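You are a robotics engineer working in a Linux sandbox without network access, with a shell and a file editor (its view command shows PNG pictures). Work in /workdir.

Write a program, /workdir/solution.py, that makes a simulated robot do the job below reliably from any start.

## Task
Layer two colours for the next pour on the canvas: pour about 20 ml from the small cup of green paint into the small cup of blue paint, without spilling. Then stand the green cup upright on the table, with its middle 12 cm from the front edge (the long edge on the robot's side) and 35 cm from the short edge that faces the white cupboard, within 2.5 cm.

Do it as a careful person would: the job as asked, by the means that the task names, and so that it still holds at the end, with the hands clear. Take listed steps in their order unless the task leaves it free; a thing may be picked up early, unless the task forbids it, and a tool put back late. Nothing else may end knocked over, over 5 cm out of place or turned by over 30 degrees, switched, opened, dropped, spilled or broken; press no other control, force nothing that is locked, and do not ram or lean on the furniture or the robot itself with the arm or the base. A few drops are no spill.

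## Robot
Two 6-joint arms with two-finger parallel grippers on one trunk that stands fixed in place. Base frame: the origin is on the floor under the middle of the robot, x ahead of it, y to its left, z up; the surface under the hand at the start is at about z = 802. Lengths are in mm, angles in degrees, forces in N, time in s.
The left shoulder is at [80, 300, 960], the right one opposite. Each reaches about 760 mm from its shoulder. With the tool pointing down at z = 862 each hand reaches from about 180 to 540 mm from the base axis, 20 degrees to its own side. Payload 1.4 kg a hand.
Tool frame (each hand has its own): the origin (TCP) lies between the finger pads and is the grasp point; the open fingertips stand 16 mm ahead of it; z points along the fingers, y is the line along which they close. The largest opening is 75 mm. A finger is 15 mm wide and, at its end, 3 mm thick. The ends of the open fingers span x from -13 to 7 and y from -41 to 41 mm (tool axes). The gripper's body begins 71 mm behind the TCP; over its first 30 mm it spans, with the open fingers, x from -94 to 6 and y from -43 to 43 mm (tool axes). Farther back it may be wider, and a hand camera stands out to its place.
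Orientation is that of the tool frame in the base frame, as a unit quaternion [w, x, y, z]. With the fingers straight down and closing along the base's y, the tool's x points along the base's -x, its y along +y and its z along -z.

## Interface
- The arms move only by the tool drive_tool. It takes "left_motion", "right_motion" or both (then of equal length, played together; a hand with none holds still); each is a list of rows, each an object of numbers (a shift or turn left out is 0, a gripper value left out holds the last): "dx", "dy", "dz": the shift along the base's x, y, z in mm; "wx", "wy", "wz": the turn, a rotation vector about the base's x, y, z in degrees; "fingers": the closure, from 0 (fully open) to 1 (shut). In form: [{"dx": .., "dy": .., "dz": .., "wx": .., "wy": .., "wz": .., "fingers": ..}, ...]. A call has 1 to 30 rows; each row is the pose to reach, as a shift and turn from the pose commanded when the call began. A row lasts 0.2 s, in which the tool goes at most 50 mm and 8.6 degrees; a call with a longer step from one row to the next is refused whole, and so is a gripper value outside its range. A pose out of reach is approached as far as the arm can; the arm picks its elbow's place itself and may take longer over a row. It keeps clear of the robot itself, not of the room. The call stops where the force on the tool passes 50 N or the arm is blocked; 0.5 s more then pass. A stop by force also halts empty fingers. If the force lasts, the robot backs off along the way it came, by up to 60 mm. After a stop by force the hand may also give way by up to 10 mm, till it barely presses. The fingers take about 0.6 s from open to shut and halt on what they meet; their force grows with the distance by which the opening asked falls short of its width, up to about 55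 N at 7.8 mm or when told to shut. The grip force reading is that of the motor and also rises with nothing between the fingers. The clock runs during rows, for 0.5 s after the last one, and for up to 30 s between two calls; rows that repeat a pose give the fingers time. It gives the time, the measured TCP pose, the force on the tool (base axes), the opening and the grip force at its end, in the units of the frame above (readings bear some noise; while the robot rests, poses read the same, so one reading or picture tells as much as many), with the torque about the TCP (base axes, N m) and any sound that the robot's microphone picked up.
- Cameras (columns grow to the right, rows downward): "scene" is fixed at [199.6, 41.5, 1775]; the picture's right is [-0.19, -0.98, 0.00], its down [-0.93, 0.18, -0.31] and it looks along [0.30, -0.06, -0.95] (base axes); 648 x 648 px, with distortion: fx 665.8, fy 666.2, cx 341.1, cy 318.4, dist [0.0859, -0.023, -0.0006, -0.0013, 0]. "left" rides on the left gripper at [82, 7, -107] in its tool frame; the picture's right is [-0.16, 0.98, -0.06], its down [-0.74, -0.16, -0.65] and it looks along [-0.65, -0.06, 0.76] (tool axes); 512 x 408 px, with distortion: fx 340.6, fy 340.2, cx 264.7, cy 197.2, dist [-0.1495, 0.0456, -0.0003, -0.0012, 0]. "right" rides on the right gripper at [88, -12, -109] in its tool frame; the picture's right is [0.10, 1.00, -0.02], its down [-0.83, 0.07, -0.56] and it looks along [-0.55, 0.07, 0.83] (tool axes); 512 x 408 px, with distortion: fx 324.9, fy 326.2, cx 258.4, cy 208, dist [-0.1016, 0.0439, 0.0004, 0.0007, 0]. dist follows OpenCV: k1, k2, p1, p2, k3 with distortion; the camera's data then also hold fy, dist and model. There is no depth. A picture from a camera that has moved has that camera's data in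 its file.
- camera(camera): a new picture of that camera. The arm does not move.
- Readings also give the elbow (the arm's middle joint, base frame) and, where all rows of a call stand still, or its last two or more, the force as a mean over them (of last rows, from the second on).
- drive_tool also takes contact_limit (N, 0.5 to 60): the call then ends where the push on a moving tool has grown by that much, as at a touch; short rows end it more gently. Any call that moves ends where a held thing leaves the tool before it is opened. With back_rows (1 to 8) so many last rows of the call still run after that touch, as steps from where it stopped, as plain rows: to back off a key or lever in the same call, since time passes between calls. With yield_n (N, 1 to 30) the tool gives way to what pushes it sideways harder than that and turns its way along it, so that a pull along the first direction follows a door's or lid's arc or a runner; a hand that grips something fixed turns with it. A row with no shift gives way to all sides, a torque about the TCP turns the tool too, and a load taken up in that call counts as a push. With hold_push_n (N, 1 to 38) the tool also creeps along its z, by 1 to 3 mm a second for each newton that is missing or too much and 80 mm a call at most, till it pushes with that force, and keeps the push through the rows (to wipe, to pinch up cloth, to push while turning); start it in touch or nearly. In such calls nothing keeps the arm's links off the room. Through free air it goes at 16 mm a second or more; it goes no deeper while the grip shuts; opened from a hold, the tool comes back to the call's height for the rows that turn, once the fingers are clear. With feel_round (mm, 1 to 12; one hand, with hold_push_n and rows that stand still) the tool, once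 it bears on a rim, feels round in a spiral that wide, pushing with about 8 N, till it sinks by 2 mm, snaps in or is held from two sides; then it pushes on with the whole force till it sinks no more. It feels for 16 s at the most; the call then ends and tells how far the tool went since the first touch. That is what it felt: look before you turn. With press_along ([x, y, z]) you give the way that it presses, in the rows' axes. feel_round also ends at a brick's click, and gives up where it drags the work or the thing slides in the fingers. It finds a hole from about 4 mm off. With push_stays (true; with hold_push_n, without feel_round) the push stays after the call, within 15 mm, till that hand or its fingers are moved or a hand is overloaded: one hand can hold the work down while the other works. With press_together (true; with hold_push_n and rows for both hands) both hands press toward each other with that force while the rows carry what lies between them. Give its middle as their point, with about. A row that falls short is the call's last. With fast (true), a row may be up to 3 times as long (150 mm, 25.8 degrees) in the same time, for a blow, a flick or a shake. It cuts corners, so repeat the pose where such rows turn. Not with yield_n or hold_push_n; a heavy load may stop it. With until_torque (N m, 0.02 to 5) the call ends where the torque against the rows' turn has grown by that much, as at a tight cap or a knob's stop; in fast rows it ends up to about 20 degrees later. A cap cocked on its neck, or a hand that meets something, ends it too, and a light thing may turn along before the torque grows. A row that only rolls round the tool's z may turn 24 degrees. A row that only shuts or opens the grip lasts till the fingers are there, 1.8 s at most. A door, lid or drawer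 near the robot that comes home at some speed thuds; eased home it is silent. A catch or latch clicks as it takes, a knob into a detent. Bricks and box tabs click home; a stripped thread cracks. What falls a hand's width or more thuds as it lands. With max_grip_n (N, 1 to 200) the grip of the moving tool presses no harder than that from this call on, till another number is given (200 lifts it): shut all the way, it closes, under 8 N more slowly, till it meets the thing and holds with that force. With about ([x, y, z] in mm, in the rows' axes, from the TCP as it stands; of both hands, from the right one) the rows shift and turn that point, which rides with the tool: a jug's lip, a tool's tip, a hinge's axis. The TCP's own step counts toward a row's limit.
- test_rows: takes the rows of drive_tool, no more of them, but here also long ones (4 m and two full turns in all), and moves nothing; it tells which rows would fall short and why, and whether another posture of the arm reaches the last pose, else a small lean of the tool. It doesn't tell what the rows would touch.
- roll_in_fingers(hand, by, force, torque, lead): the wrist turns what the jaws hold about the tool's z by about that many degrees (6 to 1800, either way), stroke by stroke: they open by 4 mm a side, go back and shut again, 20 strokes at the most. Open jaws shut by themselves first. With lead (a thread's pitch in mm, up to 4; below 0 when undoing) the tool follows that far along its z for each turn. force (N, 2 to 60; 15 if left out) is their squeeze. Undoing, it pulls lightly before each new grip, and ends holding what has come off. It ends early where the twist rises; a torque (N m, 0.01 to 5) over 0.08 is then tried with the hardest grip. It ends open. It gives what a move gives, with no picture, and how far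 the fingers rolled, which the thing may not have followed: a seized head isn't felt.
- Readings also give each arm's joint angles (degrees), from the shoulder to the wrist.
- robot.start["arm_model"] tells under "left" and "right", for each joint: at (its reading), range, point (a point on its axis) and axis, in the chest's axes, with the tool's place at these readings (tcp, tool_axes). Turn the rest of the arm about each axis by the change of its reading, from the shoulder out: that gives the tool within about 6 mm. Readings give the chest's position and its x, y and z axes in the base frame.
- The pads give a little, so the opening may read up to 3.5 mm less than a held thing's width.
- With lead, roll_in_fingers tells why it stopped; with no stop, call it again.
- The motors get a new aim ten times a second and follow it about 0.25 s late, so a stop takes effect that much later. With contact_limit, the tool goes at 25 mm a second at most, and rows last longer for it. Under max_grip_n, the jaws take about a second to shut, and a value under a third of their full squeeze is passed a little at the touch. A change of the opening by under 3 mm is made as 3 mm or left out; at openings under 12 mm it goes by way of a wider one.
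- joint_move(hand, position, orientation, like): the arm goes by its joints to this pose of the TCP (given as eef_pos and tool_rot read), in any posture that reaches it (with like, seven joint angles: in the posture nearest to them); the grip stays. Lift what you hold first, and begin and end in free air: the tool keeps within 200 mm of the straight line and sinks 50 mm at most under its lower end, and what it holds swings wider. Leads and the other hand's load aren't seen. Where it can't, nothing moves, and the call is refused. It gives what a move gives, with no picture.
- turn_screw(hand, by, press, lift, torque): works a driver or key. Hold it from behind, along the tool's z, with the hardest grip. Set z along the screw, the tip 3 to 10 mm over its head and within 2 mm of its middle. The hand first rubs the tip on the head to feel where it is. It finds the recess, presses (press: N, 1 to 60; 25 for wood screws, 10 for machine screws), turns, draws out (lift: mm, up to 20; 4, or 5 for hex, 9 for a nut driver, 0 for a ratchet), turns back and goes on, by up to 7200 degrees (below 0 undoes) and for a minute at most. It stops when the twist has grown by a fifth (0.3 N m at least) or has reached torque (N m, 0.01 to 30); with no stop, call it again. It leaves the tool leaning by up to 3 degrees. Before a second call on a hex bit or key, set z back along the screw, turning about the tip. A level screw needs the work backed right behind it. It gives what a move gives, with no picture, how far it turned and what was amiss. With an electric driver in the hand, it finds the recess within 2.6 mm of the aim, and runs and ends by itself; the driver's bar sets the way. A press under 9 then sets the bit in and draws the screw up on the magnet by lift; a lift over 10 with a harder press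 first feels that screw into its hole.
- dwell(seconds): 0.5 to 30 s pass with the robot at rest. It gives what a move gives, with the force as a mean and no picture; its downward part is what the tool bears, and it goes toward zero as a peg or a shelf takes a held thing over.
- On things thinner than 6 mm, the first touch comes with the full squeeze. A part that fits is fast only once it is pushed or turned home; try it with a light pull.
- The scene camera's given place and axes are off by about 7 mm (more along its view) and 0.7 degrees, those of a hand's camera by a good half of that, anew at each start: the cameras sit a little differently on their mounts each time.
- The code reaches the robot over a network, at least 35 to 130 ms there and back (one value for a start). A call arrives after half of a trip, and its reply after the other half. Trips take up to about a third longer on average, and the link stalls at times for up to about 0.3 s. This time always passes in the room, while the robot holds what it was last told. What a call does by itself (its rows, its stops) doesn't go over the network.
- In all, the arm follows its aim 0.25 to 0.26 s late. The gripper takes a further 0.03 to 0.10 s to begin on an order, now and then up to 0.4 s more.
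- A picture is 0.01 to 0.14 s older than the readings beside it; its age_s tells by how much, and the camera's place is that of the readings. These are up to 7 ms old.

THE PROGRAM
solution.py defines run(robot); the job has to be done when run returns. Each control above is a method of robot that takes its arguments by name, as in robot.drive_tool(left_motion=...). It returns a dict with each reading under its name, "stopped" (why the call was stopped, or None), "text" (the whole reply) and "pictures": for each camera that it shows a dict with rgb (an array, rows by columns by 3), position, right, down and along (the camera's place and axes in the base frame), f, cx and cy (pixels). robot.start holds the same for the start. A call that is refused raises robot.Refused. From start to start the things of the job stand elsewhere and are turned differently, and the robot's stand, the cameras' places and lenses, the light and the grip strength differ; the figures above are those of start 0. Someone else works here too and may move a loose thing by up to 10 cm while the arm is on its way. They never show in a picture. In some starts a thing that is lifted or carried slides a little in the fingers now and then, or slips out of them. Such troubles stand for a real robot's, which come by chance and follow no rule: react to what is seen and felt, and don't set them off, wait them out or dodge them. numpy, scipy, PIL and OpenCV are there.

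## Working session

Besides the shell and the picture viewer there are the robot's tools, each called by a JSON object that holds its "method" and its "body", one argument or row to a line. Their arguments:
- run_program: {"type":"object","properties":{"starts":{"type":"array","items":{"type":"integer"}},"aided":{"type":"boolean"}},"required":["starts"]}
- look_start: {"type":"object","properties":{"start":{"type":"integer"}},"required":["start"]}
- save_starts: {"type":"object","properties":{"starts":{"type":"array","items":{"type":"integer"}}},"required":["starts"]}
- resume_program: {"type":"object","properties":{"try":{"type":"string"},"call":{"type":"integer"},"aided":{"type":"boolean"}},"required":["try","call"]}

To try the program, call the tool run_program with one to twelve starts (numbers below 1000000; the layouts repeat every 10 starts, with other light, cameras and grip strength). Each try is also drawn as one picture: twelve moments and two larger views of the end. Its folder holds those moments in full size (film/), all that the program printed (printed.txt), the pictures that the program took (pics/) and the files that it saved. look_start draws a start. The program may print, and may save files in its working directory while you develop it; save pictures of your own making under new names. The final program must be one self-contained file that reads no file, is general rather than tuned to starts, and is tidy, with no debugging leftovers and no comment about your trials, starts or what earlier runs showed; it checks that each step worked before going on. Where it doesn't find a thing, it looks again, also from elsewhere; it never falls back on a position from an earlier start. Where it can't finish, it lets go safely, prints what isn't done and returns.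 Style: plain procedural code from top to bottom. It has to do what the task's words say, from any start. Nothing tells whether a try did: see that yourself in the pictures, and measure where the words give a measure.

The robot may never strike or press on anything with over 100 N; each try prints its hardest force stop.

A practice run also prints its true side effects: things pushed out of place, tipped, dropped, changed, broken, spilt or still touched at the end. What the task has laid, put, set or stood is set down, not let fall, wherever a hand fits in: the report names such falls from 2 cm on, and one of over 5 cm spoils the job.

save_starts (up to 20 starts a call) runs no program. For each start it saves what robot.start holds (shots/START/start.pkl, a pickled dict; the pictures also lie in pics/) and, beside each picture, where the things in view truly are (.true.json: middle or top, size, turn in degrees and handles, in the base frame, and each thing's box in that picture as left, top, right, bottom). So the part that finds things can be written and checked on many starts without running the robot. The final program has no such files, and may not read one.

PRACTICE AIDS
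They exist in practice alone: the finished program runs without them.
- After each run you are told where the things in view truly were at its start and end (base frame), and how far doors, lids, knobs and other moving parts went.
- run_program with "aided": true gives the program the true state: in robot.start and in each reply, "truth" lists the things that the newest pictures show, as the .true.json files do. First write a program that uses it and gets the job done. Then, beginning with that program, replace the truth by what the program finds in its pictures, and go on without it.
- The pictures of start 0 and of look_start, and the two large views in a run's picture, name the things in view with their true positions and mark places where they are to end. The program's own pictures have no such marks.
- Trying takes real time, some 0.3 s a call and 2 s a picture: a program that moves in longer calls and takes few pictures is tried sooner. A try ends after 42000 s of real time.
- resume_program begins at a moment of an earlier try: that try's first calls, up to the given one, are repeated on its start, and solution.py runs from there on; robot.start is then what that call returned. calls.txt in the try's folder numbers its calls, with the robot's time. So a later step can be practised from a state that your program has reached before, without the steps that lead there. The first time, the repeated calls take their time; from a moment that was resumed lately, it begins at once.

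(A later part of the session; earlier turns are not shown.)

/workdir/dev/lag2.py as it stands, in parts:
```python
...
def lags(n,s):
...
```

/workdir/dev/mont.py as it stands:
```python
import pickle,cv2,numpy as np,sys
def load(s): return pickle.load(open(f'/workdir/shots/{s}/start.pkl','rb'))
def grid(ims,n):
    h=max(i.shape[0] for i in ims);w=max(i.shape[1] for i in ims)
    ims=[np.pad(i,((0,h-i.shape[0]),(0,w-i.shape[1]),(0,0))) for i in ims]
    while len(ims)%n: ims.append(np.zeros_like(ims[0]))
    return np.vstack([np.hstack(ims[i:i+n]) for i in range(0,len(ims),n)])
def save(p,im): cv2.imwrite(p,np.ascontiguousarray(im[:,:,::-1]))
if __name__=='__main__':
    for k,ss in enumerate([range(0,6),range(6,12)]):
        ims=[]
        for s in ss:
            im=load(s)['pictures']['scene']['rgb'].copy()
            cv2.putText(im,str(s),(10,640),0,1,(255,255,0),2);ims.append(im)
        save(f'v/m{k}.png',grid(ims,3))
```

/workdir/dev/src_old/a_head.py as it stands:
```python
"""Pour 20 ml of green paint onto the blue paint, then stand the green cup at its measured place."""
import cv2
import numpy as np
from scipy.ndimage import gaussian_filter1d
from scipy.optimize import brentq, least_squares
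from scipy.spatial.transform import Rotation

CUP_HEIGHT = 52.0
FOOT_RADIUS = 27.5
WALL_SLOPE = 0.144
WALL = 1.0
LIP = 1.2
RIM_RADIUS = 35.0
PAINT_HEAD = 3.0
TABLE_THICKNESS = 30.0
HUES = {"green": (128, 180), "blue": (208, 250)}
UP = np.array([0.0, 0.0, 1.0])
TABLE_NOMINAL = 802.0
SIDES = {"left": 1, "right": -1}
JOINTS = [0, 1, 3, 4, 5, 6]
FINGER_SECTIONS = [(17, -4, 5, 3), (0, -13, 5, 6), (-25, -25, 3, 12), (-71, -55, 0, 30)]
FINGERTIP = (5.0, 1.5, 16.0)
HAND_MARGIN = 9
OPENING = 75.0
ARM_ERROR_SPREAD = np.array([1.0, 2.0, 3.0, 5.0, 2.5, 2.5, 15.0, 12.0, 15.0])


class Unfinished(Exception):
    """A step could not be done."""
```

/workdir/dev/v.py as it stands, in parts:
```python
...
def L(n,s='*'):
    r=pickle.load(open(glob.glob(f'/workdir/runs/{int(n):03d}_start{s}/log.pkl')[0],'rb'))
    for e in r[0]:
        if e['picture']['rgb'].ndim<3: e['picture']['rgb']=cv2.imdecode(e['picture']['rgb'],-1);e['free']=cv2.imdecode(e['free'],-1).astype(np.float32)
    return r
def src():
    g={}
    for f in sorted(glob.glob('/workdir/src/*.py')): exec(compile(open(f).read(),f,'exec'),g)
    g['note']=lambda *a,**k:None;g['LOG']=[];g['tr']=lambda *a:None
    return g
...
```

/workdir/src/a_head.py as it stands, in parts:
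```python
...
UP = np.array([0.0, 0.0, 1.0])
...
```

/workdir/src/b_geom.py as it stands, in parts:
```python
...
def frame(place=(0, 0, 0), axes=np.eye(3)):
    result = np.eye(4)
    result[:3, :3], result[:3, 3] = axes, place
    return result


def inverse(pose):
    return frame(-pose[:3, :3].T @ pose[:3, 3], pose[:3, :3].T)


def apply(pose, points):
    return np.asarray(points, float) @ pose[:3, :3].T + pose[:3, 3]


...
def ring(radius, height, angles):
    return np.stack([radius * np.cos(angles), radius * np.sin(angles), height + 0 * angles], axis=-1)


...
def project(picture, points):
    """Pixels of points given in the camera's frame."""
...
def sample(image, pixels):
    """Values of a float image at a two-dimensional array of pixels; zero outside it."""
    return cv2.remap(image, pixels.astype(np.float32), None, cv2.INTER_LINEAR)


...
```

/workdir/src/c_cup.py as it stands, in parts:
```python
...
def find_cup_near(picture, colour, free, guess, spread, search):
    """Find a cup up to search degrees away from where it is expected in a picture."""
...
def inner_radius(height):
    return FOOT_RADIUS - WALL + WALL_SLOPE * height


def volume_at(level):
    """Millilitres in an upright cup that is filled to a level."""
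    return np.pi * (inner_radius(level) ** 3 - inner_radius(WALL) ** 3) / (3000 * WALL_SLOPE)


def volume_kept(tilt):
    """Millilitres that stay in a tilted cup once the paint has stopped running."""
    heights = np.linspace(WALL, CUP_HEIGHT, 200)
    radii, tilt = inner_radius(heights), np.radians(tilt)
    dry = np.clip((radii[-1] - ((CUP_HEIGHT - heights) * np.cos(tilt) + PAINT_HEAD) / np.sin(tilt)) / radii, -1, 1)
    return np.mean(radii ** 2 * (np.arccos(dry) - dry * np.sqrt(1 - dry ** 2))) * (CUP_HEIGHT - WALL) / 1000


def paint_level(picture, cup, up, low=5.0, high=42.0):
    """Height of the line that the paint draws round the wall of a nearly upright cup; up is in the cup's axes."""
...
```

View /workdir/v/l.png

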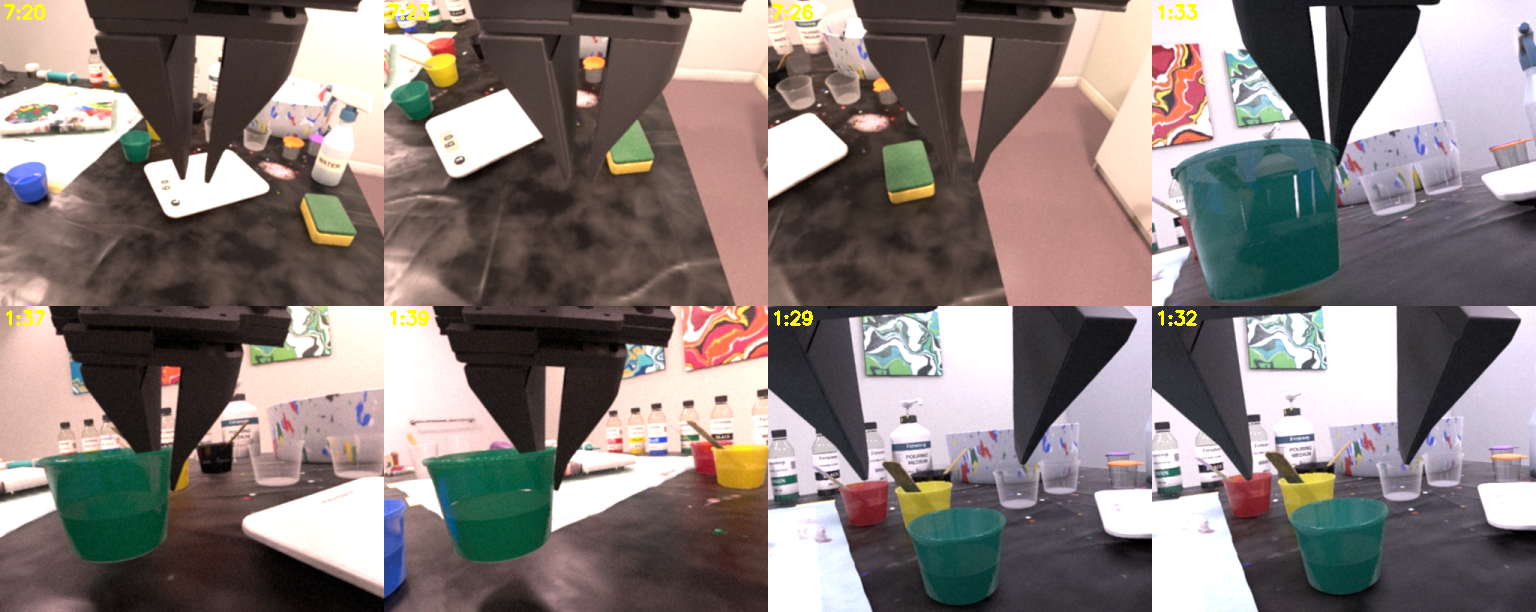

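```bash
cd /workdir && ls runs/012_start1; cat > dev/sum.py <<'E'
"""usage: sum.py RUN  -> one line a start"""
import sys,re,json;sys.path.insert(0,'/workdir/dev')
from v import *
globals().update(src())
def levels(log,ids,col):
    R=[]
    for i in ids:
        e=log[i]
        if e['name']=='scene' or e['by']!='sight' or e['grip'] or col not in e['cups']: continue
        f=find_cup_near(e['picture'],col,e['free'],inverse(e['camera'])@frame(e['cups'][col]),(30,6),12)
        if f and f['whole']>.85 and np.linalg.norm(f['cup'][:3,3])<340: R+=paint_level(e['picture'],f['cup'],UP)
    return np.array(R)
for d in sorted(glob.glob(f'/workdir/runs/{int(sys.argv[1]):03d}_start*')):
    s=d.split('start')[-1];log=L(sys.argv[1],s)[0];o=open(d+'/out.txt').read()
    t=re.findall(r'tipped (\d+) asked (\S+) got (\S+) keep (\S+)',o)
    if not t: print(s,'no pour');continue
    b0,b1=levels(log,range(int(t[0][0])),'blue'),levels(log,range(int(t[-1][0]),len(log)),'blue')
    V=re.findall(r'levels \[.*\] (\S+)',o)
    print(s,'tilt',[x[1:3] for x in t],'green ml',V,'poured',re.findall(r'POURED (\S+)',o),'model %.1f'%(float(V[0])-volume_kept(float(t[-1][2]))),'| blue',b0,b1,'rise %.1f'%(volume_at(np.median(b1))-volume_at(np.median(b0))))
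E
python3 dev/sum.py 12; python3 - <<'E'
import sys;sys.path.insert(0,'dev')
from v import *
log,st,MV,_=L(12,1)
K=set()
for h,rows,o,r in MV:
    K|=set(r)
    if 84<r['t']<93 or 116<r['t']<138: print(r['t'],h,len(rows),r[h+'_eef_pos'],r[h+'_finger_gap'],r[h+'_gripper_force'],r[h+'_ft_force'],[(x['centre'],x.get('tilt')) for x in r.get('truth',[]) if x['name']=='green paint cup'])
print(K-set(st))
E
grep -h -e 'hold' -e down -e plan -e lower -e rest -e carry runs/012_start9/out.txt runs/012_start4/out.txt | cut -c3-150
```

```text
calls.txt
film
film.png
log.pkl
out.txt
pics
printed.txt
solution.py
1 tilt [('56.52', '56.25')] green ml ['53.22', '31.40'] poured ['21.82'] model 19.0 | blue [24.8 23.8] [30.6 30.2] rise 18.0
4 tilt [('55.51', '55.17')] green ml ['55.13', '35.59'] poured ['19.54'] model 18.8 | blue [24.2 23.9] [30.4 30.2] rise 18.2
7 no pour
9 tilt [('60.14', '59.84')] green ml ['46.87', '26.65'] poured ['20.23'] model 19.0 | blue [24.6 24. ] [29.2 29.2] rise 14.3
84.3 left 3 [717.7, -14.2, 880.0] 42.0 0.0 [7.1, -3.2, -0.8] [([742.0, 23.0, 826.0], 0)]
85.5 left 3 [716.3, -14.1, 883.1] 42.0 0.1 [-1.8, 1.1, -1.1] [([742.0, 23.0, 826.0], 0)]
88.5 left 3 [716.9, -14.8, 892.2] 0.0 18.2 [-0.9, 0.1, -0.9] [([742.0, 23.0, 826.0], 0)]
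89.9 left 3 [716.9, -14.8, 892.2] 42.0 0.1 [0.6, 0.3, -0.6] [([742.0, 23.0, 826.0], 0)]
92.3 left 9 [708.3, -9.9, 952.5] 42.0 0.0 [-7.0, 3.7, -1.4] [([742.0, 23.0, 826.0], 0)]
116.5 left 6 [719.2, -12.8, 888.8] 42.0 0.1 [-3.8, 2.2, 1.2] [([742.0, 23.0, 826.0], 0)]
117.9 left 4 [717.3, -14.1, 879.7] 42.0 0.1 [-6.7, 3.7, 0.9] [([742.0, 23.0, 826.0], 0)]
119.1 left 3 [718.8, -11.5, 882.0] 42.0 0.0 [-4.6, 1.9, -0.1] [([742.0, 23.0, 826.0], 0)]
122.7 left 3 [720.3, -11.2, 886.1] 3.3 27.5 [-6.5, 3.6, 0.1] [([725.0, 30.0, 829.0], 9)]
124.5 left 6 [716.3, -9.7, 892.7] 3.3 27.4 [6.9, -4.1, -1.6] [([720.0, 33.0, 834.0], 10)]
125.7 left 3 [717.6, -10.6, 900.4] 3.3 27.3 [6.7, -3.3, -0.4] [([724.0, 31.0, 842.0], 9)]
129.1 left 10 [710.7, -6.6, 956.9] 0.0 0.0 [0.9, 0.5, 0.7] [([690.0, -42.0, 826.0], 0)]
130.7 left 3 [711.1, -6.5, 957.8] 42.0 0.1 [1.0, -0.4, 0.1] [([690.0, -42.0, 826.0], 0)]
132.0 left 4 [710.9, -7.1, 970.0] 42.0 0.0 [5.5, -3.0, -0.9] [([690.0, -42.0, 826.0], 0)]
137.5 left 24 [336.5, 341.0, 1010.5] 42.0 0.0 [2.3, -1.5, 0.4] [([690.0, -42.0, 826.0], 0)]
{'stopped in row 10 (left hand)', "left joints allow a turn about the tool's z of", 'right_mean force', 'left_mean force', "right joints allow a turn about the tool's z of"}
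plan ('right', 1, 9) cost 8.00 room 17.42 [27.  72.9 34.6  7.6 97.1 -2.3]
  down [ 0.4 -1.  -1.9] [-0.1 -0.  -0.3] ('TRUE', [745.0, -25.0, 835.0], 0, [809.0, 861.0])
  hold 30 2.70 [ 1.3 -0.4 -1.6] [-1.9 -0.6 -0. ] 0.93 at [742.4 -47.3 826.1] 2.23 ('TRUE', [730.0, -33.0, 851.0], 2, [823.0, 878.0])
carry 22.00 to [602.4 -27.3 808.2]
  hold 31 2.00 [-0.6  1.8 -2.8] [2.3 1.3 0. ] 0.97 at [600.4 -26.2 825.9] 2.92 ('TRUE', [593.0, -11.0, 850.0], 3, [821.0, 879.0])
  lower 4 [1.5 0.6 1. ] [-2.2, -2.1, 1.3]
  rest 32 [ 1.9 -0.1  1.6] ('TRUE', [596.0, -9.0, 835.0], 0, [809.0, 862.0])
plan ('right', -1, 18) cost 0.00 room 46.79 [22.4 48.2 72.9  9.7 78.5  4.2]
  down [0.8 0.7 0.2] [ 0.1 -0.1  0.1] ('TRUE', [596.0, -10.0, 835.0], 0, [809.0, 861.0])
  hold 36 4.80 [-0.8 -1.8 -0.1] [1.8 3.  0. ] 0.77 at [606.2 -27.4 827.1] 3.29 ('TRUE', [601.0, -9.0, 851.0], 1, [824.0, 878.0])
carry 22.00 to [555.5  39.1 808.2]
  hold 38 4.40 [ 6.2  0.2 -1.2] [-1.5 -4.4 -0. ] 0.91 at [559.8  43.2 830.1] 4.89 ('TRUE', [551.0, 55.0, 855.0], 6, [825.0, 886.0])
  hold 39 4.40 [ 0.1  0.1 -0.1] [ 0.2 -0.3  0. ] 0.86 at [531.4  65.2 885.5] 37.72 ('TRUE', [512.0, 89.0, 905.0], 37, [863.0, 947.0])
  hold 45 4.10 [ 6.3  0.8 -1.6] [ 0.5 -5.2 -0. ] 0.82 at [558.6  42.8 828.7] 5.04 ('TRUE', [548.0, 57.0, 855.0], 7, [825.0, 885.0])
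  hold 46 4.10 [-0.4 -0.2  0.3] [-0.4  0.3 -0. ] 0.81 at [558.5  42.  835.2] 4.51 ('TRUE', [548.0, 57.0, 860.0], 6, [830.0, 891.0])
  hold 47 4.10 [ 0.3  0.1 -0.2] [ 0.3 -0.3  0. ] 0.82 at [558.7  42.7 842.2] 4.73 ('TRUE', [548.0, 57.0, 867.0], 6, [836.0, 897.0])
carry 22.00 to [ 433.4 -188.5  808.2]
  hold 48 4.10 [-0.7 -0.3  0.3] [-0.3 -0.2 -0. ] 0.87 at [ 432.7 -188.6  831.3] 0.63 ('TRUE', [428.0, -173.0, 855.0], 2, [827.0, 882.0])
  lower 4 [1.8 0.6 2.6] [-2.1, 0.3, 3.3]
  rest 49 [1.3 1.2 2.4] ('TRUE', [432.0, -172.0, 836.0], 3, [808.0, 865.0])
plan ('left', 1, 18) cost 3.00 room 48.06 [ 19.4  70.4  31.1  39.8 115.2  41.7]
  down [-0.3  1.8 -5.8] [ 0.3 -0.  -0.1] ('TRUE', [696.0, 99.0, 826.0], 0, [800.0, 853.0])
  hold 30 4.20 [ 2.9 -0.1 -5.3] [-1.4  1.2  0. ] 0.89 at [700.3 101.6 817.1] 2.11 ('TRUE', [701.0, 98.0, 843.0], 2, [815.0, 870.0])
carry 74.00 to [594.9 241.  801.5]
  hold 32 4.20 [0.5 0.1 0.1] [ 0.4  0.6 -0. ] 0.89 at [596.9 240.8 878.2] 0.62 ('TRUE', [598.0, 237.0, 903.0], 1, [877.0, 930.0])
  hold 33 4.20 [ 0.3 -0.2 -0.2] [-0.8 -0.6  0. ] 0.82 at [585.3 206.4 881.3] 33.70 ('TRUE', [581.0, 192.0, 903.0], 34, [854.0, 952.0])
  hold 37 3.90 [-0.4 -0.   0.3] [ 0.4  0.5 -0. ] 0.83 at [594.  241.1 874. ] 0.78 ('TRUE', [595.0, 237.0, 901.0], 1, [874.0, 928.0])
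  hold 38 3.90 [-0.   0.1  0. ] [-0.   0.1  0. ] 0.82 at [594.9 240.4 882.3] 0.75 ('TRUE', [596.0, 237.0, 908.0], 1, [881.0, 935.0])
  hold 39 3.90 [-0.1 -0.1  0. ] [0.2 0.  0. ] 0.79 at [594.3 241.3 888.4] 1.11 ('TRUE', [596.0, 237.0, 913.0], 1, [886.0, 941.0])
carry 74.00 to [461.7 -93.3 801.5]
  hold 40 3.90 [-0.   0.1 -0. ] [ 0.1 -0.2 -0. ] 0.90 at [461.2 -91.2 872.5] 0.00 ('TRUE', [463.0, -89.0, 897.0], 1, [870.0, 924.0])
  lower 4 [ 2.1 -2.1  0.9] [-0.2, 0.3, 1.1]
  rest 41 [ 2.5 -2.   1.8] ('TRUE', [465.0, -93.0, 828.0], 1, [801.0, 854.0])
```

```bash
cd /workdir && python3 - <<'E'
import sys;sys.path.insert(0,'dev')
from lag2 import *
X=[]
for n,s in ((11,0),(11,9),(12,1),(12,4),(12,9)):
    R=lags(n,s)
    X+=[(round(a['dz']),round(a['dz']-b['dz']),round(b['q'][2])) for a,b in zip(R,R[1:]) if np.abs(b['dc']).max()<.02 and a['h']==b['h'] and b['q'][2]<90]
print('(lead z, drift z, J3)',sorted(X))
ims=[];un=[]
for s in (9,1):
    log=L(12,s)[0]
    for i in (9,15,len(log)-3,len(log)-1):
        e=log[i];p=e['picture'];f=find_cup_near(p,'blue',e['free'],inverse(e['camera'])@frame(e['cups']['blue']),(30,6),12);T=f['cup']
        c=project(p,apply(T,UP*28));x=cv2.resize(cv2.getRectSubPix(p['rgb'],(160,140),tuple(map(float,c))),None,fx=2.2,fy=2.2,interpolation=cv2.INTER_CUBIC)[::-1,::-1]
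        eye=inverse(T)[:3,3];a=np.arctan2(eye[1],eye[0])+np.linspace(-np.pi/2,1.5*np.pi,352);z=np.arange(44,14,-.2)[:,None]+0*a
        y=sample(p['rgb'].astype(np.float32),project(p,apply(T,ring(inner_radius(z),z,a+0*z))));y=np.clip((y-np.median(y,(0,1)))*4+110,0,255).astype(np.uint8);y[20::25,::8]=255
        ims.append(np.vstack([x,y]));print(s,i,paint_level(p,T,UP),end=';')
save('v/l.png',grid(ims,4))
E
```

```text
(lead z, drift z, J3) [(-10, -9, 26), (-10, -4, 32), (-10, -2, 56), (-10, 0, 52), (-8, -4, 67), (-8, 3, 37), (-7, -4, 25), (-5, -2, 24), (-4, -2, 30), (-2, -1, 38), (-2, 0, 53), (-1, -3, 55), (-1, 0, 45), (-1, 0, 47), (-1, 0, 52), (-1, 0, 83), (-1, 0, 90), (-1, 2, 71), (-1, 4, 32), (0, -1, 50), (0, 0, 48), (0, 3, 53), (1, 0, 42), (1, 0, 46), (2, 3, 25), (4, 0, 27), (11, 4, 45), (12, 0, 45), (12, 8, 27), (15, 0, 75), (15, 11, 32), (18, 6, 53)]
9 9 [np.float64(24.625)];9 15 [np.float64(24.0)];9 54 [np.float64(29.25)];9 56 [np.float64(29.25)];1 9 [np.float64(24.75)];1 15 [np.float64(23.75)];1 53 [np.float64(30.625)];1 55 [np.float64(30.25)];
```

View /workdir/v/l.png

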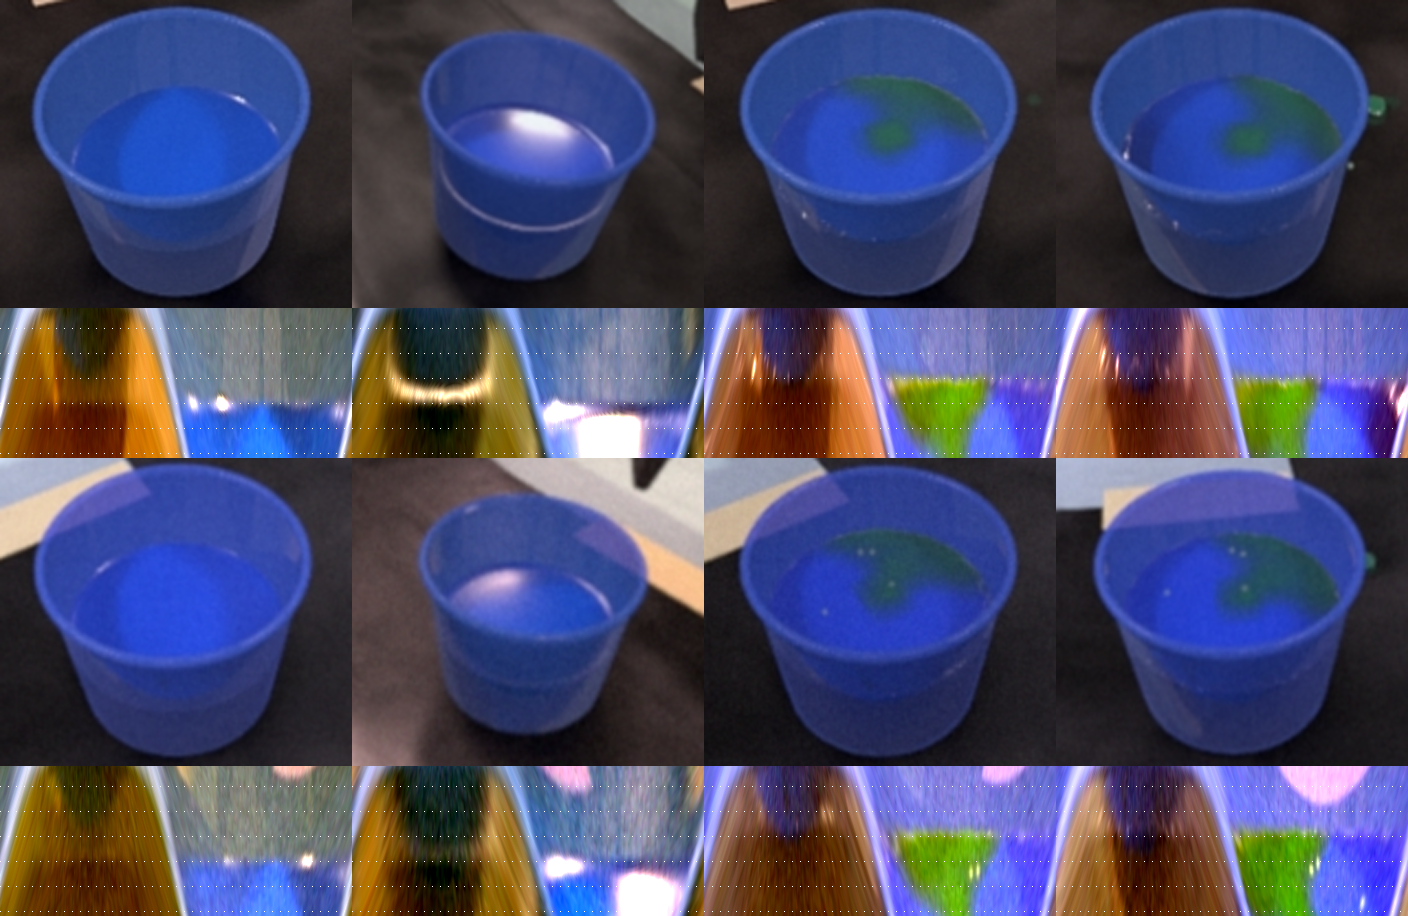

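```bash
cd /workdir && python3 - <<'E'
import sys,re;sys.path.insert(0,'dev')
from v import *
globals().update(src())
ims=[]
for s in (9,1,4):
    log=L(12,s)[0];t=int(re.findall(r'tipped (\d+)',open(f'runs/012_start{s}/out.txt').read())[0])
    sc=[i for i,e in enumerate(log) if e['name']=='scene']
    for i,w,off in ((sc[1],130,0),(sc[-3],130,0),(t,260,60),(t+1,300,None)):
        e=log[i];p=e['picture']
        c=project(p,apply(inverse(e['camera']),log[-1]['cups']['blue']+UP*off)) if off is not None else project(p,apply(inverse(e['mounts'][e['name']])@e['grip']['cup'],UP*26))
        x=cv2.resize(cv2.getRectSubPix(p['rgb'],(w,w),tuple(map(float,np.clip(c,w/2,np.array(p['rgb'].shape[1::-1])-w/2)))),(350,350),interpolation=cv2.INTER_CUBIC)[::-1,::-1]
        ims.append(np.clip(x*1.7,0,255).astype(np.uint8))
save('v/l.png',grid(ims,4))
E
```

```text
(no output)
```

View /workdir/v/l.png

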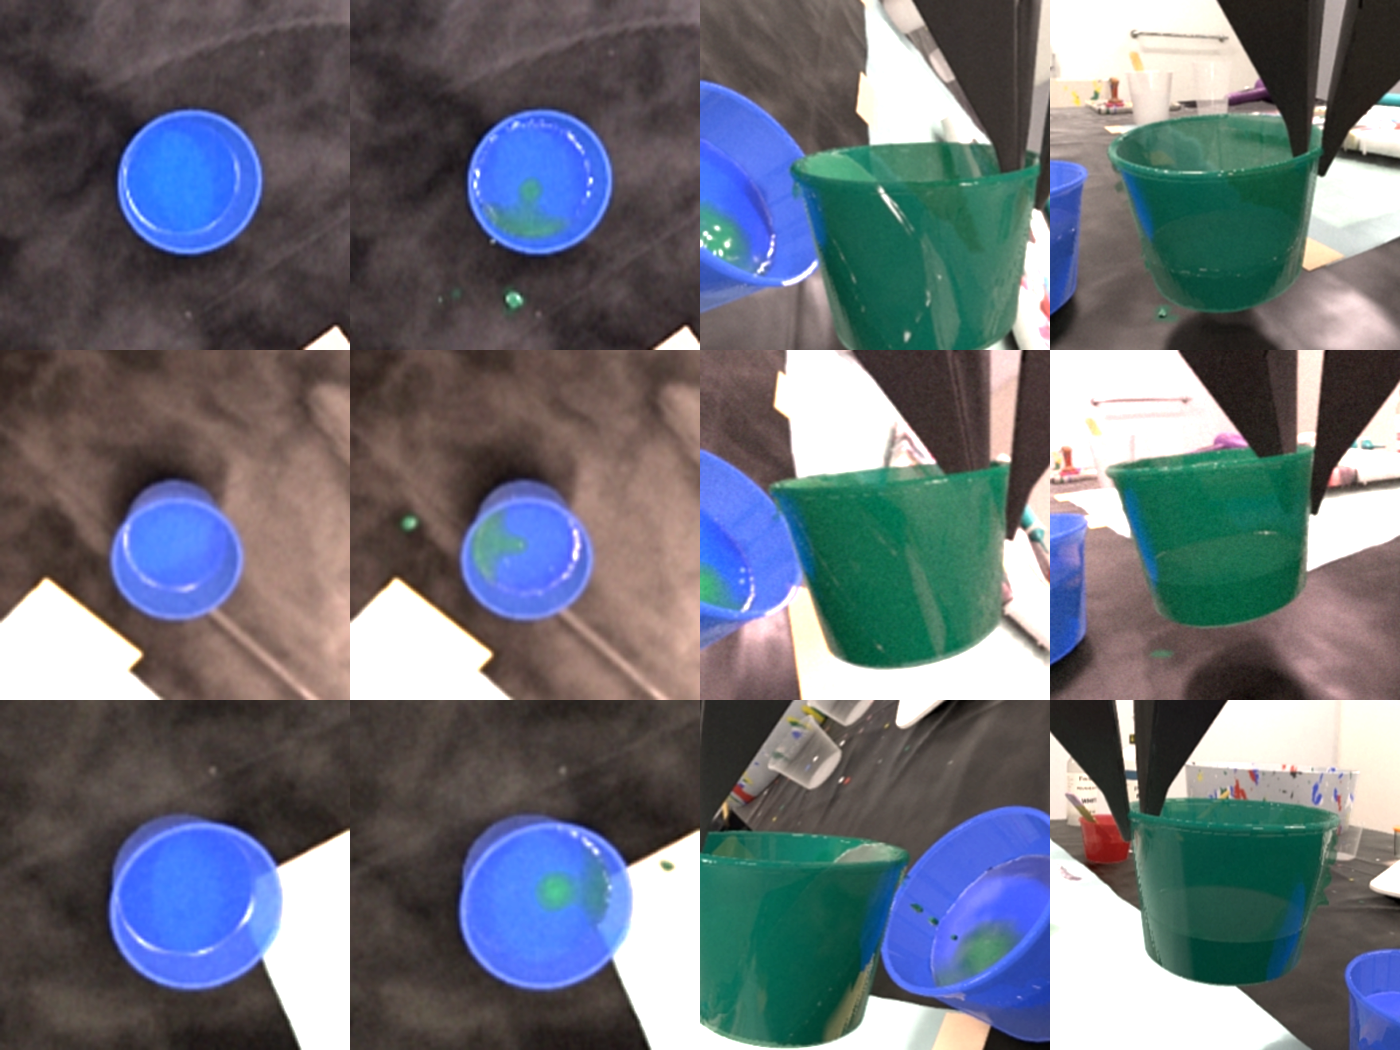

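```bash
cd /workdir && wc -l src/* && cat src/a_head.py src/b_geom.py src/c_cup.py
```

```text
   53 src/a_head.py
  111 src/b_geom.py
  193 src/c_cup.py
   69 src/d_table.py
  131 src/e_arm.py
  200 src/f_look.py
  377 src/g_task.py
 1134 total
"""Pour 20 ml of green paint onto the blue paint, then stand the green cup at its measured place.

Places are kept as the scene camera sees them; each arm is calibrated against them with its own camera.
The cup is held by its wall, one finger inside and above the paint, and pours from the opposite side.
Lengths are in mm, angles in degrees and volumes in ml.
"""
from itertools import product

import cv2
import numpy as np
from scipy.ndimage import gaussian_filter1d
from scipy.optimize import brentq, least_squares
from scipy.spatial.transform import Rotation

POUR_VOLUME = 20.0
FROM_FRONT_EDGE = 120.0
FROM_SHORT_EDGE = 350.0

CUP_HEIGHT = 52.0
FOOT_RADIUS = 27.5
RIM_RADIUS = 35.0
WALL_SLOPE = 0.144
WALL = 1.0
LIP = 1.2
PAINT_HEAD = 3.0  # thick paint stops running when it stands this far above the lip
HUES = {"green": (128, 180), "blue": (208, 250)}
TABLE_NOMINAL = 802.0
TABLE_THICKNESS = 30.0
MAP_POINTS = np.stack(np.meshgrid(np.arange(100, 900, 5.0), np.arange(-450, 450, 5.0), [0.0]), axis=-1)[:, :, 0]
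UP = np.array([0.0, 0.0, 1.0])

SIDES = {"left": 1, "right": -1}
PLATFORM = list(product((-150, 185), (-450, 450), (790, 860)))
JOINTS = [0, 1, 3, 4, 5, 6]
JOINT_RANGE = np.array([[-80, -40, 25, -79, 12, -108], [80, 105, 160, 79, 168, 108]], float)
# Friction keeps a joint this far behind its aim when it turns backward and forward.
JOINT_LAG = np.array([[-0.15, -1.0, -0.5, -0.4, -0.3, -0.3], [0.15, 0.5, 0.15, 0.2, 0.4, 0.35]])
ARM_ERROR_SPREAD = np.array([1.0, 2.0, 3.0, 5.0, 2.5, 2.5, 15.0, 12.0, 15.0])
FINGER_SECTIONS = [(17, -4, 5, 3), (0, -13, 5, 6), (-25, -25, 3, 12), (-71, -55, 0, 30)]  # z, from x, to x, thickness
FINGERTIP = (5.0, 1.5, 16.0)
HAND_MARGIN = 9
CAMERA_RADIUS = 18.0
OPENING = 75.0
STRADDLE = 42.0
GRIP_FORCE = 25.0
# Pitch of the hand, depth below the rim, and how far short of the cup's middle; flatter grips reach farther.
PINCHES = [(45, 18, 0), (41, 17, 0), (37, 16, 2), (35, 11, 10), (32, 10, 12), (29, 9, 13), (27, 8, 14), (25, 8, 15)]
POURING_DEPTH = 15
SWINGS = (0, 10, -10, 20, -20, 32, -32, 45, -45, 60, -60)


class Setback(Exception):
    """A step did not work and has to be taken up afresh."""


# ---------------------------------------------------------------- geometry

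def rot(vector):
    """Rotation matrix of a rotation vector in degrees."""
    return cv2.Rodrigues(np.radians(np.asarray(vector, float)))[0]


def turn_of(matrix):
    """Rotation vector, in degrees, of a rotation matrix or a frame."""
    return np.degrees(Rotation.from_matrix(matrix[:3, :3]).as_rotvec())


def frame(place=(0, 0, 0), axes=np.eye(3)):
    result = np.eye(4)
    result[:3, :3], result[:3, 3] = axes, place
    return result


def inverse(pose):
    return frame(-pose[:3, :3].T @ pose[:3, 3], pose[:3, :3].T)


def apply(pose, points):
    return np.asarray(points, float) @ pose[:3, :3].T + pose[:3, 3]


def gap_between(start, end):
    """The shift and the turn that lead from one frame to another."""
    return end[:3, 3] - start[:3, 3], turn_of(end[:3, :3] @ start[:3, :3].T)


def between(start, end, share):
    shift, turn = gap_between(start, end)
    return frame(start[:3, 3] + share * shift, rot(share * turn) @ start[:3, :3])


def unit(vectors):
    return vectors / np.maximum(np.linalg.norm(vectors, axis=-1, keepdims=True), 1e-9)


def ring(radius, height, angles):
    return np.stack([radius * np.cos(angles), radius * np.sin(angles), height + 0 * angles], axis=-1)


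def heading_of(vector):
    return np.degrees(np.arctan2(vector[1], vector[0]))


def lean_of(pose):
    """Angle between a frame's z axis and the vertical."""
    return np.degrees(np.arccos(np.clip(pose[2, 2], -1, 1)))


# ---------------------------------------------------------------- cameras

def camera_frame(picture):
    """The camera's frame as the picture's own data give it."""
    u, _, vt = np.linalg.svd(np.array([picture["right"], picture["down"], picture["along"]], float).T)
    return frame(picture["position"], u @ vt)


def lens(picture):
    matrix = np.array([[picture["f"], 0, picture["cx"]], [0, picture.get("fy", picture["f"]), picture["cy"]], [0, 0, 1]])
    return matrix, np.asarray(picture.get("dist", np.zeros(5)), float)


def project(picture, points):
    """Pixels of points given in the camera's frame."""
    matrix, (k1, k2, p1, p2, k3) = lens(picture)
    depth = np.maximum(points[..., 2], 5.0)
    x, y = points[..., 0] / depth, points[..., 1] / depth
    r2 = np.minimum(x * x + y * y, 1.6)
    gain = 1 + r2 * (k1 + r2 * (k2 + r2 * k3)) + 2 * (p1 * y + p2 * x)
    return np.stack([x * gain + p2 * r2, y * gain + p1 * r2], axis=-1) * np.diag(matrix)[:2] + matrix[:2, 2]


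def rays(picture, pixels):
    """Viewing directions of pixels in the camera's frame."""
    flat = cv2.undistortPoints(np.asarray(pixels, float).reshape(-1, 1, 2), *lens(picture))[:, 0]
    return unit(np.c_[flat, np.ones(len(flat))])


def meet_plane(camera, directions, height):
    """Where viewing directions, given in a camera's frame, meet a level plane."""
    directions = unit(directions) @ camera[:3, :3].T
    return camera[:3, 3] + directions * (height - camera[2, 3]) / np.minimum(directions[:, 2:], -0.05)


def sample(image, pixels):
    """Values of a float image at a two-dimensional array of pixels; zero outside it."""
    return cv2.remap(image, pixels.astype(np.float32), None, cv2.INTER_LINEAR)


def fill_hull(image, pixels, value):
    hull = cv2.convexHull(np.round(np.clip(pixels, -9000, 9000) * 8).astype(np.int32))
    cv2.fillConvexPoly(image, hull, value, shift=3)


def clear_of_hand(picture, tool_in_camera, gap):
    """1 where the hand's own fingers and body leave its camera's view free."""
    free = np.ones(picture["rgb"].shape[:2], np.float32)
    parts = [[(x, y, z) for x in (-85, -4) for y in (-60, 60) for z in (-71, -100)]]
    for side in (-1, 1):
        for sections in zip(FINGER_SECTIONS, FINGER_SECTIONS[1:]):
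            parts.append([(x, side * (gap / 2 + y), z) for z, back, front, thick in sections
                          for x in (back, front) for y in (0, thick)])
    for part in parts:
        fill_hull(free, project(picture, apply(tool_in_camera, part)), 0)
    return cv2.erode(free, np.ones((HAND_MARGIN, HAND_MARGIN), np.uint8))


# ---------------------------------------------------------------- seeing the cups

def colour_mask(picture, colour):
    """From 0 to 1, how well each pixel fits a paint's colour."""
    smooth = cv2.GaussianBlur(picture["rgb"].astype(np.float32) / 255, (0, 0), 0.7)
    hue, saturation, value = cv2.split(cv2.cvtColor(smooth, cv2.COLOR_RGB2HSV))
    low, high = HUES[colour]
    return (np.clip(np.minimum(hue - low, high - hue) / 8 + 0.5, 0, 1) * np.clip((saturation - 0.25) / 0.15, 0, 1)
            * np.clip((value * saturation - 0.04) / 0.04, 0, 1))


def foot_of(cup):
    """Where a standing cup's foot is, reckoned from its upper part, which a picture fixes best."""
    return apply(cup, UP * 0.7 * CUP_HEIGHT) - UP * 0.7 * CUP_HEIGHT


def cup_silhouette(picture, cup):
    """Mask of the pixels that a cup covers; cup is the frame of its foot in the camera's frame."""
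    angles = np.linspace(0, 2 * np.pi, 40)
    points = np.r_[ring(FOOT_RADIUS, 0, angles), ring(RIM_RADIUS + LIP, CUP_HEIGHT - LIP, angles)]
    mask = np.zeros(picture["rgb"].shape[:2], np.float32)
    fill_hull(mask, project(picture, apply(cup, points)), 1)
    return mask


def cup_outline(cup):
    """Points of the cup's outline as the camera sees it, and their outward normals, in the cup's frame."""
    eye = inverse(cup)[:3, 3]
    facing = np.arctan2(eye[1], eye[0])
    half = np.arccos(np.clip((FOOT_RADIUS + WALL_SLOPE * eye[2]) / np.hypot(eye[0], eye[1]), -1, 1))
    angles = np.linspace(-np.pi, np.pi, 80, endpoint=False)
    points, normals = [], []
    for radius, height, way in ((RIM_RADIUS, CUP_HEIGHT - LIP, 1), (FOOT_RADIUS - LIP, LIP, -1)):
        above = np.sign(eye[2] - height)
        arc = facing + angles[way * above * (np.abs(angles) - half) >= 0]
        middle = ring(radius, height, arc)
        normal = unit(np.cross(ring(1, 0, arc + np.pi / 2), eye - middle)) * above
        points.append(middle + LIP * normal)
        normals.append(normal)
    if half > 0.6:
        heights = np.linspace(4, CUP_HEIGHT - 10, 16)
        for angle in (facing - half, facing + half):
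            points.append(ring(FOOT_RADIUS + WALL_SLOPE * heights, heights, angle + 0 * heights))
            normals.append(ring(1, -WALL_SLOPE, angle + 0 * heights))
    return np.concatenate(points), np.concatenate(normals)


def peak(scores):
    """Place of each row's maximum, between the samples, and its height."""
    rows = np.arange(len(scores))
    best = np.clip(scores.argmax(axis=1), 1, scores.shape[1] - 2)
    before, top, after = (scores[rows, best + shift] for shift in (-1, 0, 1))
    return best + np.clip((after - before) / np.maximum(2 * (2 * top - before - after), 1e-6), -1, 1), top


def nudged(cup, change):
    """A cup's frame after a shift (mm) and a tilt (degrees) about its own middle."""
    middle = UP * CUP_HEIGHT / 2
    return cup @ frame(middle + change[:3], rot([change[3], change[4], 0])) @ frame(-middle)


def fit_cup(picture, mask, free, guess, spread):
    """Fit the cup's outline to the edges of its colour, near a guess that is good to spread (mm, degrees).

    Gives the cup's frame, the edge points that bear it out, and their share of the visible outline.
    """
    rgb = picture["rgb"].astype(np.float32)
    logs = np.log(cv2.GaussianBlur(rgb, (0, 0), 1.0) + 8)
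    tint = logs[..., 1] - logs[..., 0]  # still shows where the wall mirrors the room at a grazing angle
    size = picture["f"] * RIM_RADIUS / np.linalg.norm(guess[:3, 3])
    change = np.zeros(5)
    for reach in (0.25, 0.18, 0.12, 0.08, 0.05, 0.03):
        points, normals = cup_outline(nudged(guess, change))
        pixels = project(picture, apply(nudged(guess, change), points))
        outward = unit(project(picture, apply(nudged(guess, change), points + 0.1 * normals)) - pixels)
        width = np.ceil(max(reach * size, 2)) + 3
        steps = np.arange(-width, width + 0.1, 0.5)
        lines = pixels[:, None] + outward[:, None] * steps[:, None]
        slope = np.linalg.norm(gaussian_filter1d(sample(rgb, lines), 1.5, axis=1, order=1), axis=2)[:, 6:-6]
        inside = np.max([sample(mask, lines - outward[:, None] * size * depth) * weight
                         for depth, weight in ((0, 1), (0.1, 0.9), (0.2, 0.8), (0.3, 0.7))], axis=0)[:, :-12]
        beyond = np.min([sample(tint, lines + outward[:, None] * size * depth) for depth in (0.1, 0.2, 0.3)], axis=0)
        outside = np.maximum(sample(mask, lines), np.clip((sample(tint, lines) - beyond - 0.05) / 0.15, 0, 1))[:, 12:]
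        place, strength = peak(np.log1p(slope) * inside * (1.15 - outside) * (1 - 0.3 * (steps[6:-6] / width) ** 2))
        place = peak(slope * (np.abs(np.arange(slope.shape[1]) - place[:, None]) < 3))[0]
        edges = pixels + outward * (steps[6] + 0.5 * place[:, None])
        visible = sample(free, lines)[:, np.abs(steps) <= 4].min(axis=1) > 0.9
        good = visible & (strength > 0.3) & (sample(free, edges[None])[0] > 0.9)
        if good.sum() < 20:
            return None

        def misses(trial):
            return ((project(picture, apply(nudged(guess, trial), points)) - edges) * outward).sum(axis=1)

        weight = good.astype(float)
        for _ in range(3):
            change = least_squares(lambda x: np.r_[weight * misses(x), x / spread], change, method="lm").x
            weight = good / (1 + (misses(change) / max(0.3 * reach * size, 1.0)) ** 2)
    good &= np.abs(misses(change)) < max(1.3, 0.025 * size)
    return {"cup": nudged(guess, change), "points": points[good], "edges": edges[good], "outward": outward[good],
            "share": good.sum() / visible.sum(), "whole": good.mean()}


def find_cup_near(picture, colour, free, guess, spread, search):
    """Find a cup up to search degrees away from where it is expected in a picture."""
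    mask = colour_mask(picture, colour)
    shape = cup_silhouette(picture, guess)
    if shape.sum() < 100:
        return None
    border = cv2.dilate(shape, np.ones((15, 15), np.uint8))
    x, y, w, h = cv2.boundingRect(border.astype(np.uint8))
    pad = int(picture["f"] * np.radians(search))
    evidence = np.pad((2 * mask - 1) * free, pad)[y:y + h + 2 * pad, x:x + w + 2 * pad]
    match = cv2.matchTemplate(evidence, (2 * shape - border)[y:y + h, x:x + w], cv2.TM_CCORR)
    shift = np.array(cv2.minMaxLoc(match)[3]) - pad
    middle = np.array([x + w / 2, y + h / 2])
    swing = np.degrees(np.cross(*rays(picture, [middle, middle + shift])))
    centre = apply(guess, UP * CUP_HEIGHT / 2)
    fit = fit_cup(picture, mask, free, frame(rot(swing) @ centre - centre) @ guess, np.repeat(spread, [3, 2]))
    return fit if fit and fit["share"] > 0.6 and fit["whole"] > 0.3 else None


def find_cup_anywhere(picture, camera, free, colour, table, spread):
    """Find the cup of a colour that stands upright on the table, among all patches of that colour."""
    mask = colour_mask(picture, colour)
    patches = cv2.morphologyEx((mask * free > 0.5).astype(np.uint8), cv2.MORPH_OPEN, np.ones((5, 5), np.uint8))
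    _, _, stats, middles = cv2.connectedComponentsWithStats(patches)
    best, best_score = None, 0.5
    for area, middle in zip(stats[1:, cv2.CC_STAT_AREA], middles[1:]):
        foot = meet_plane(camera, rays(picture, middle), table + 0.6 * CUP_HEIGHT)[0] - UP * 0.6 * CUP_HEIGHT
        guess = inverse(camera) @ frame(foot)
        if not 0.45 < area / max(cup_silhouette(picture, guess).sum(), 1) < 2.2:
            continue
        fit = find_cup_near(picture, colour, free, guess, spread, 2)
        if fit:
            shape = cup_silhouette(picture, fit["cup"])
            inner = cv2.erode(shape, np.ones((5, 5), np.uint8)) * free > 0
            outer = cv2.dilate(shape, np.ones((13, 13), np.uint8)) > cv2.dilate(shape, np.ones((7, 7), np.uint8))
            score = fit["whole"] * mask[inner].mean() ** 2 * (1 - 0.5 * mask[outer].mean())
            if score > best_score:
                best, best_score = fit, score
    return best


# ---------------------------------------------------------------- seeing the paint

def inner_radius(height):
    return FOOT_RADIUS - WALL + WALL_SLOPE * height


def volume_at(level):
    """Millilitres in an upright cup that is filled to a level."""
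    return np.pi * (inner_radius(level) ** 3 - inner_radius(WALL) ** 3) / (3000 * WALL_SLOPE)


def volume_kept(tilt):
    """Millilitres that stay in a tilted cup once the paint has stopped running."""
    heights = np.linspace(WALL, CUP_HEIGHT, 200)
    radii, tilt = inner_radius(heights), np.radians(tilt)
    dry = np.clip((radii[-1] - ((CUP_HEIGHT - heights) * np.cos(tilt) + PAINT_HEAD) / np.sin(tilt)) / radii, -1, 1)
    return np.mean(radii ** 2 * (np.arccos(dry) - dry * np.sqrt(1 - dry ** 2))) * (CUP_HEIGHT - WALL) / 1000


def paint_level(picture, cup, up, low=5.0, high=42.0):
    """Height of the line that the paint draws round the wall of a nearly upright cup; up is in the cup's axes."""
    eye = inverse(cup)[:3, 3]
    arc = np.linspace(-1.05, 1.05, 96)
    angles = np.arctan2(eye[1], eye[0]) + np.r_[arc, np.pi + 1.2 * arc]
    heights = np.arange(low - 4, high + 4, 0.125)
    grid = heights[:, None] - inner_radius(heights)[:, None] * (ring(1, 0, angles) @ up) / up[2]
    wall = ring(inner_radius(grid), grid, angles + 0 * grid)
    pixels = project(picture, apply(cup, wall))
    unrolled = sample(np.sqrt(picture["rgb"].astype(np.float32) + 10), pixels).reshape(len(heights), 24, 8, 3).mean(axis=2)
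    blur = max(0.4, np.linalg.norm(eye) / picture["f"]) / 0.125
    step = np.linalg.norm(gaussian_filter1d(unrolled, blur, axis=0, order=1), axis=2)

    clear = cv2.erode(cup_silhouette(picture, cup), np.ones((9, 9), np.uint8), borderValue=0)
    rim = project(picture, apply(cup, ring(RIM_RADIUS, CUP_HEIGHT - LIP, np.linspace(0, 2 * np.pi, 60))))
    cv2.polylines(clear, [np.round(rim).astype(np.int32)], True, 0, int(5 + 4 * picture["f"] / np.linalg.norm(eye)))
    usable = sample(clear, pixels[:, 4::8]) > 0.9
    if usable.mean() < 0.4:
        return []
    step = np.where(usable, np.log1p(np.minimum(step / np.median(step[usable]), 8)), np.log(2.5)).astype(np.float32)

    leans = np.mgrid[-1.8:1.81:0.15, -1.8:1.81:0.15].reshape(2, -1).T
    shifts = np.round(leans @ ring(1, 0, angles[4::8])[:, :2].T / 0.125).astype(int)
    rows = np.arange(32, len(heights) - 32)
    scores = step[rows[:, None, None] + shifts, np.arange(24)].mean(axis=2) - 0.05 * (leans ** 2).sum(axis=1)
    row, lean = np.unravel_index(scores.argmax(), scores.shape)
    note("    level", heights[rows[row]], leans[lean], scores.max(), scores[np.abs(rows - rows[row]) > 16].max(), level=1)
    return [heights[rows[row]]] if scores.max() > 1.1 else []
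```

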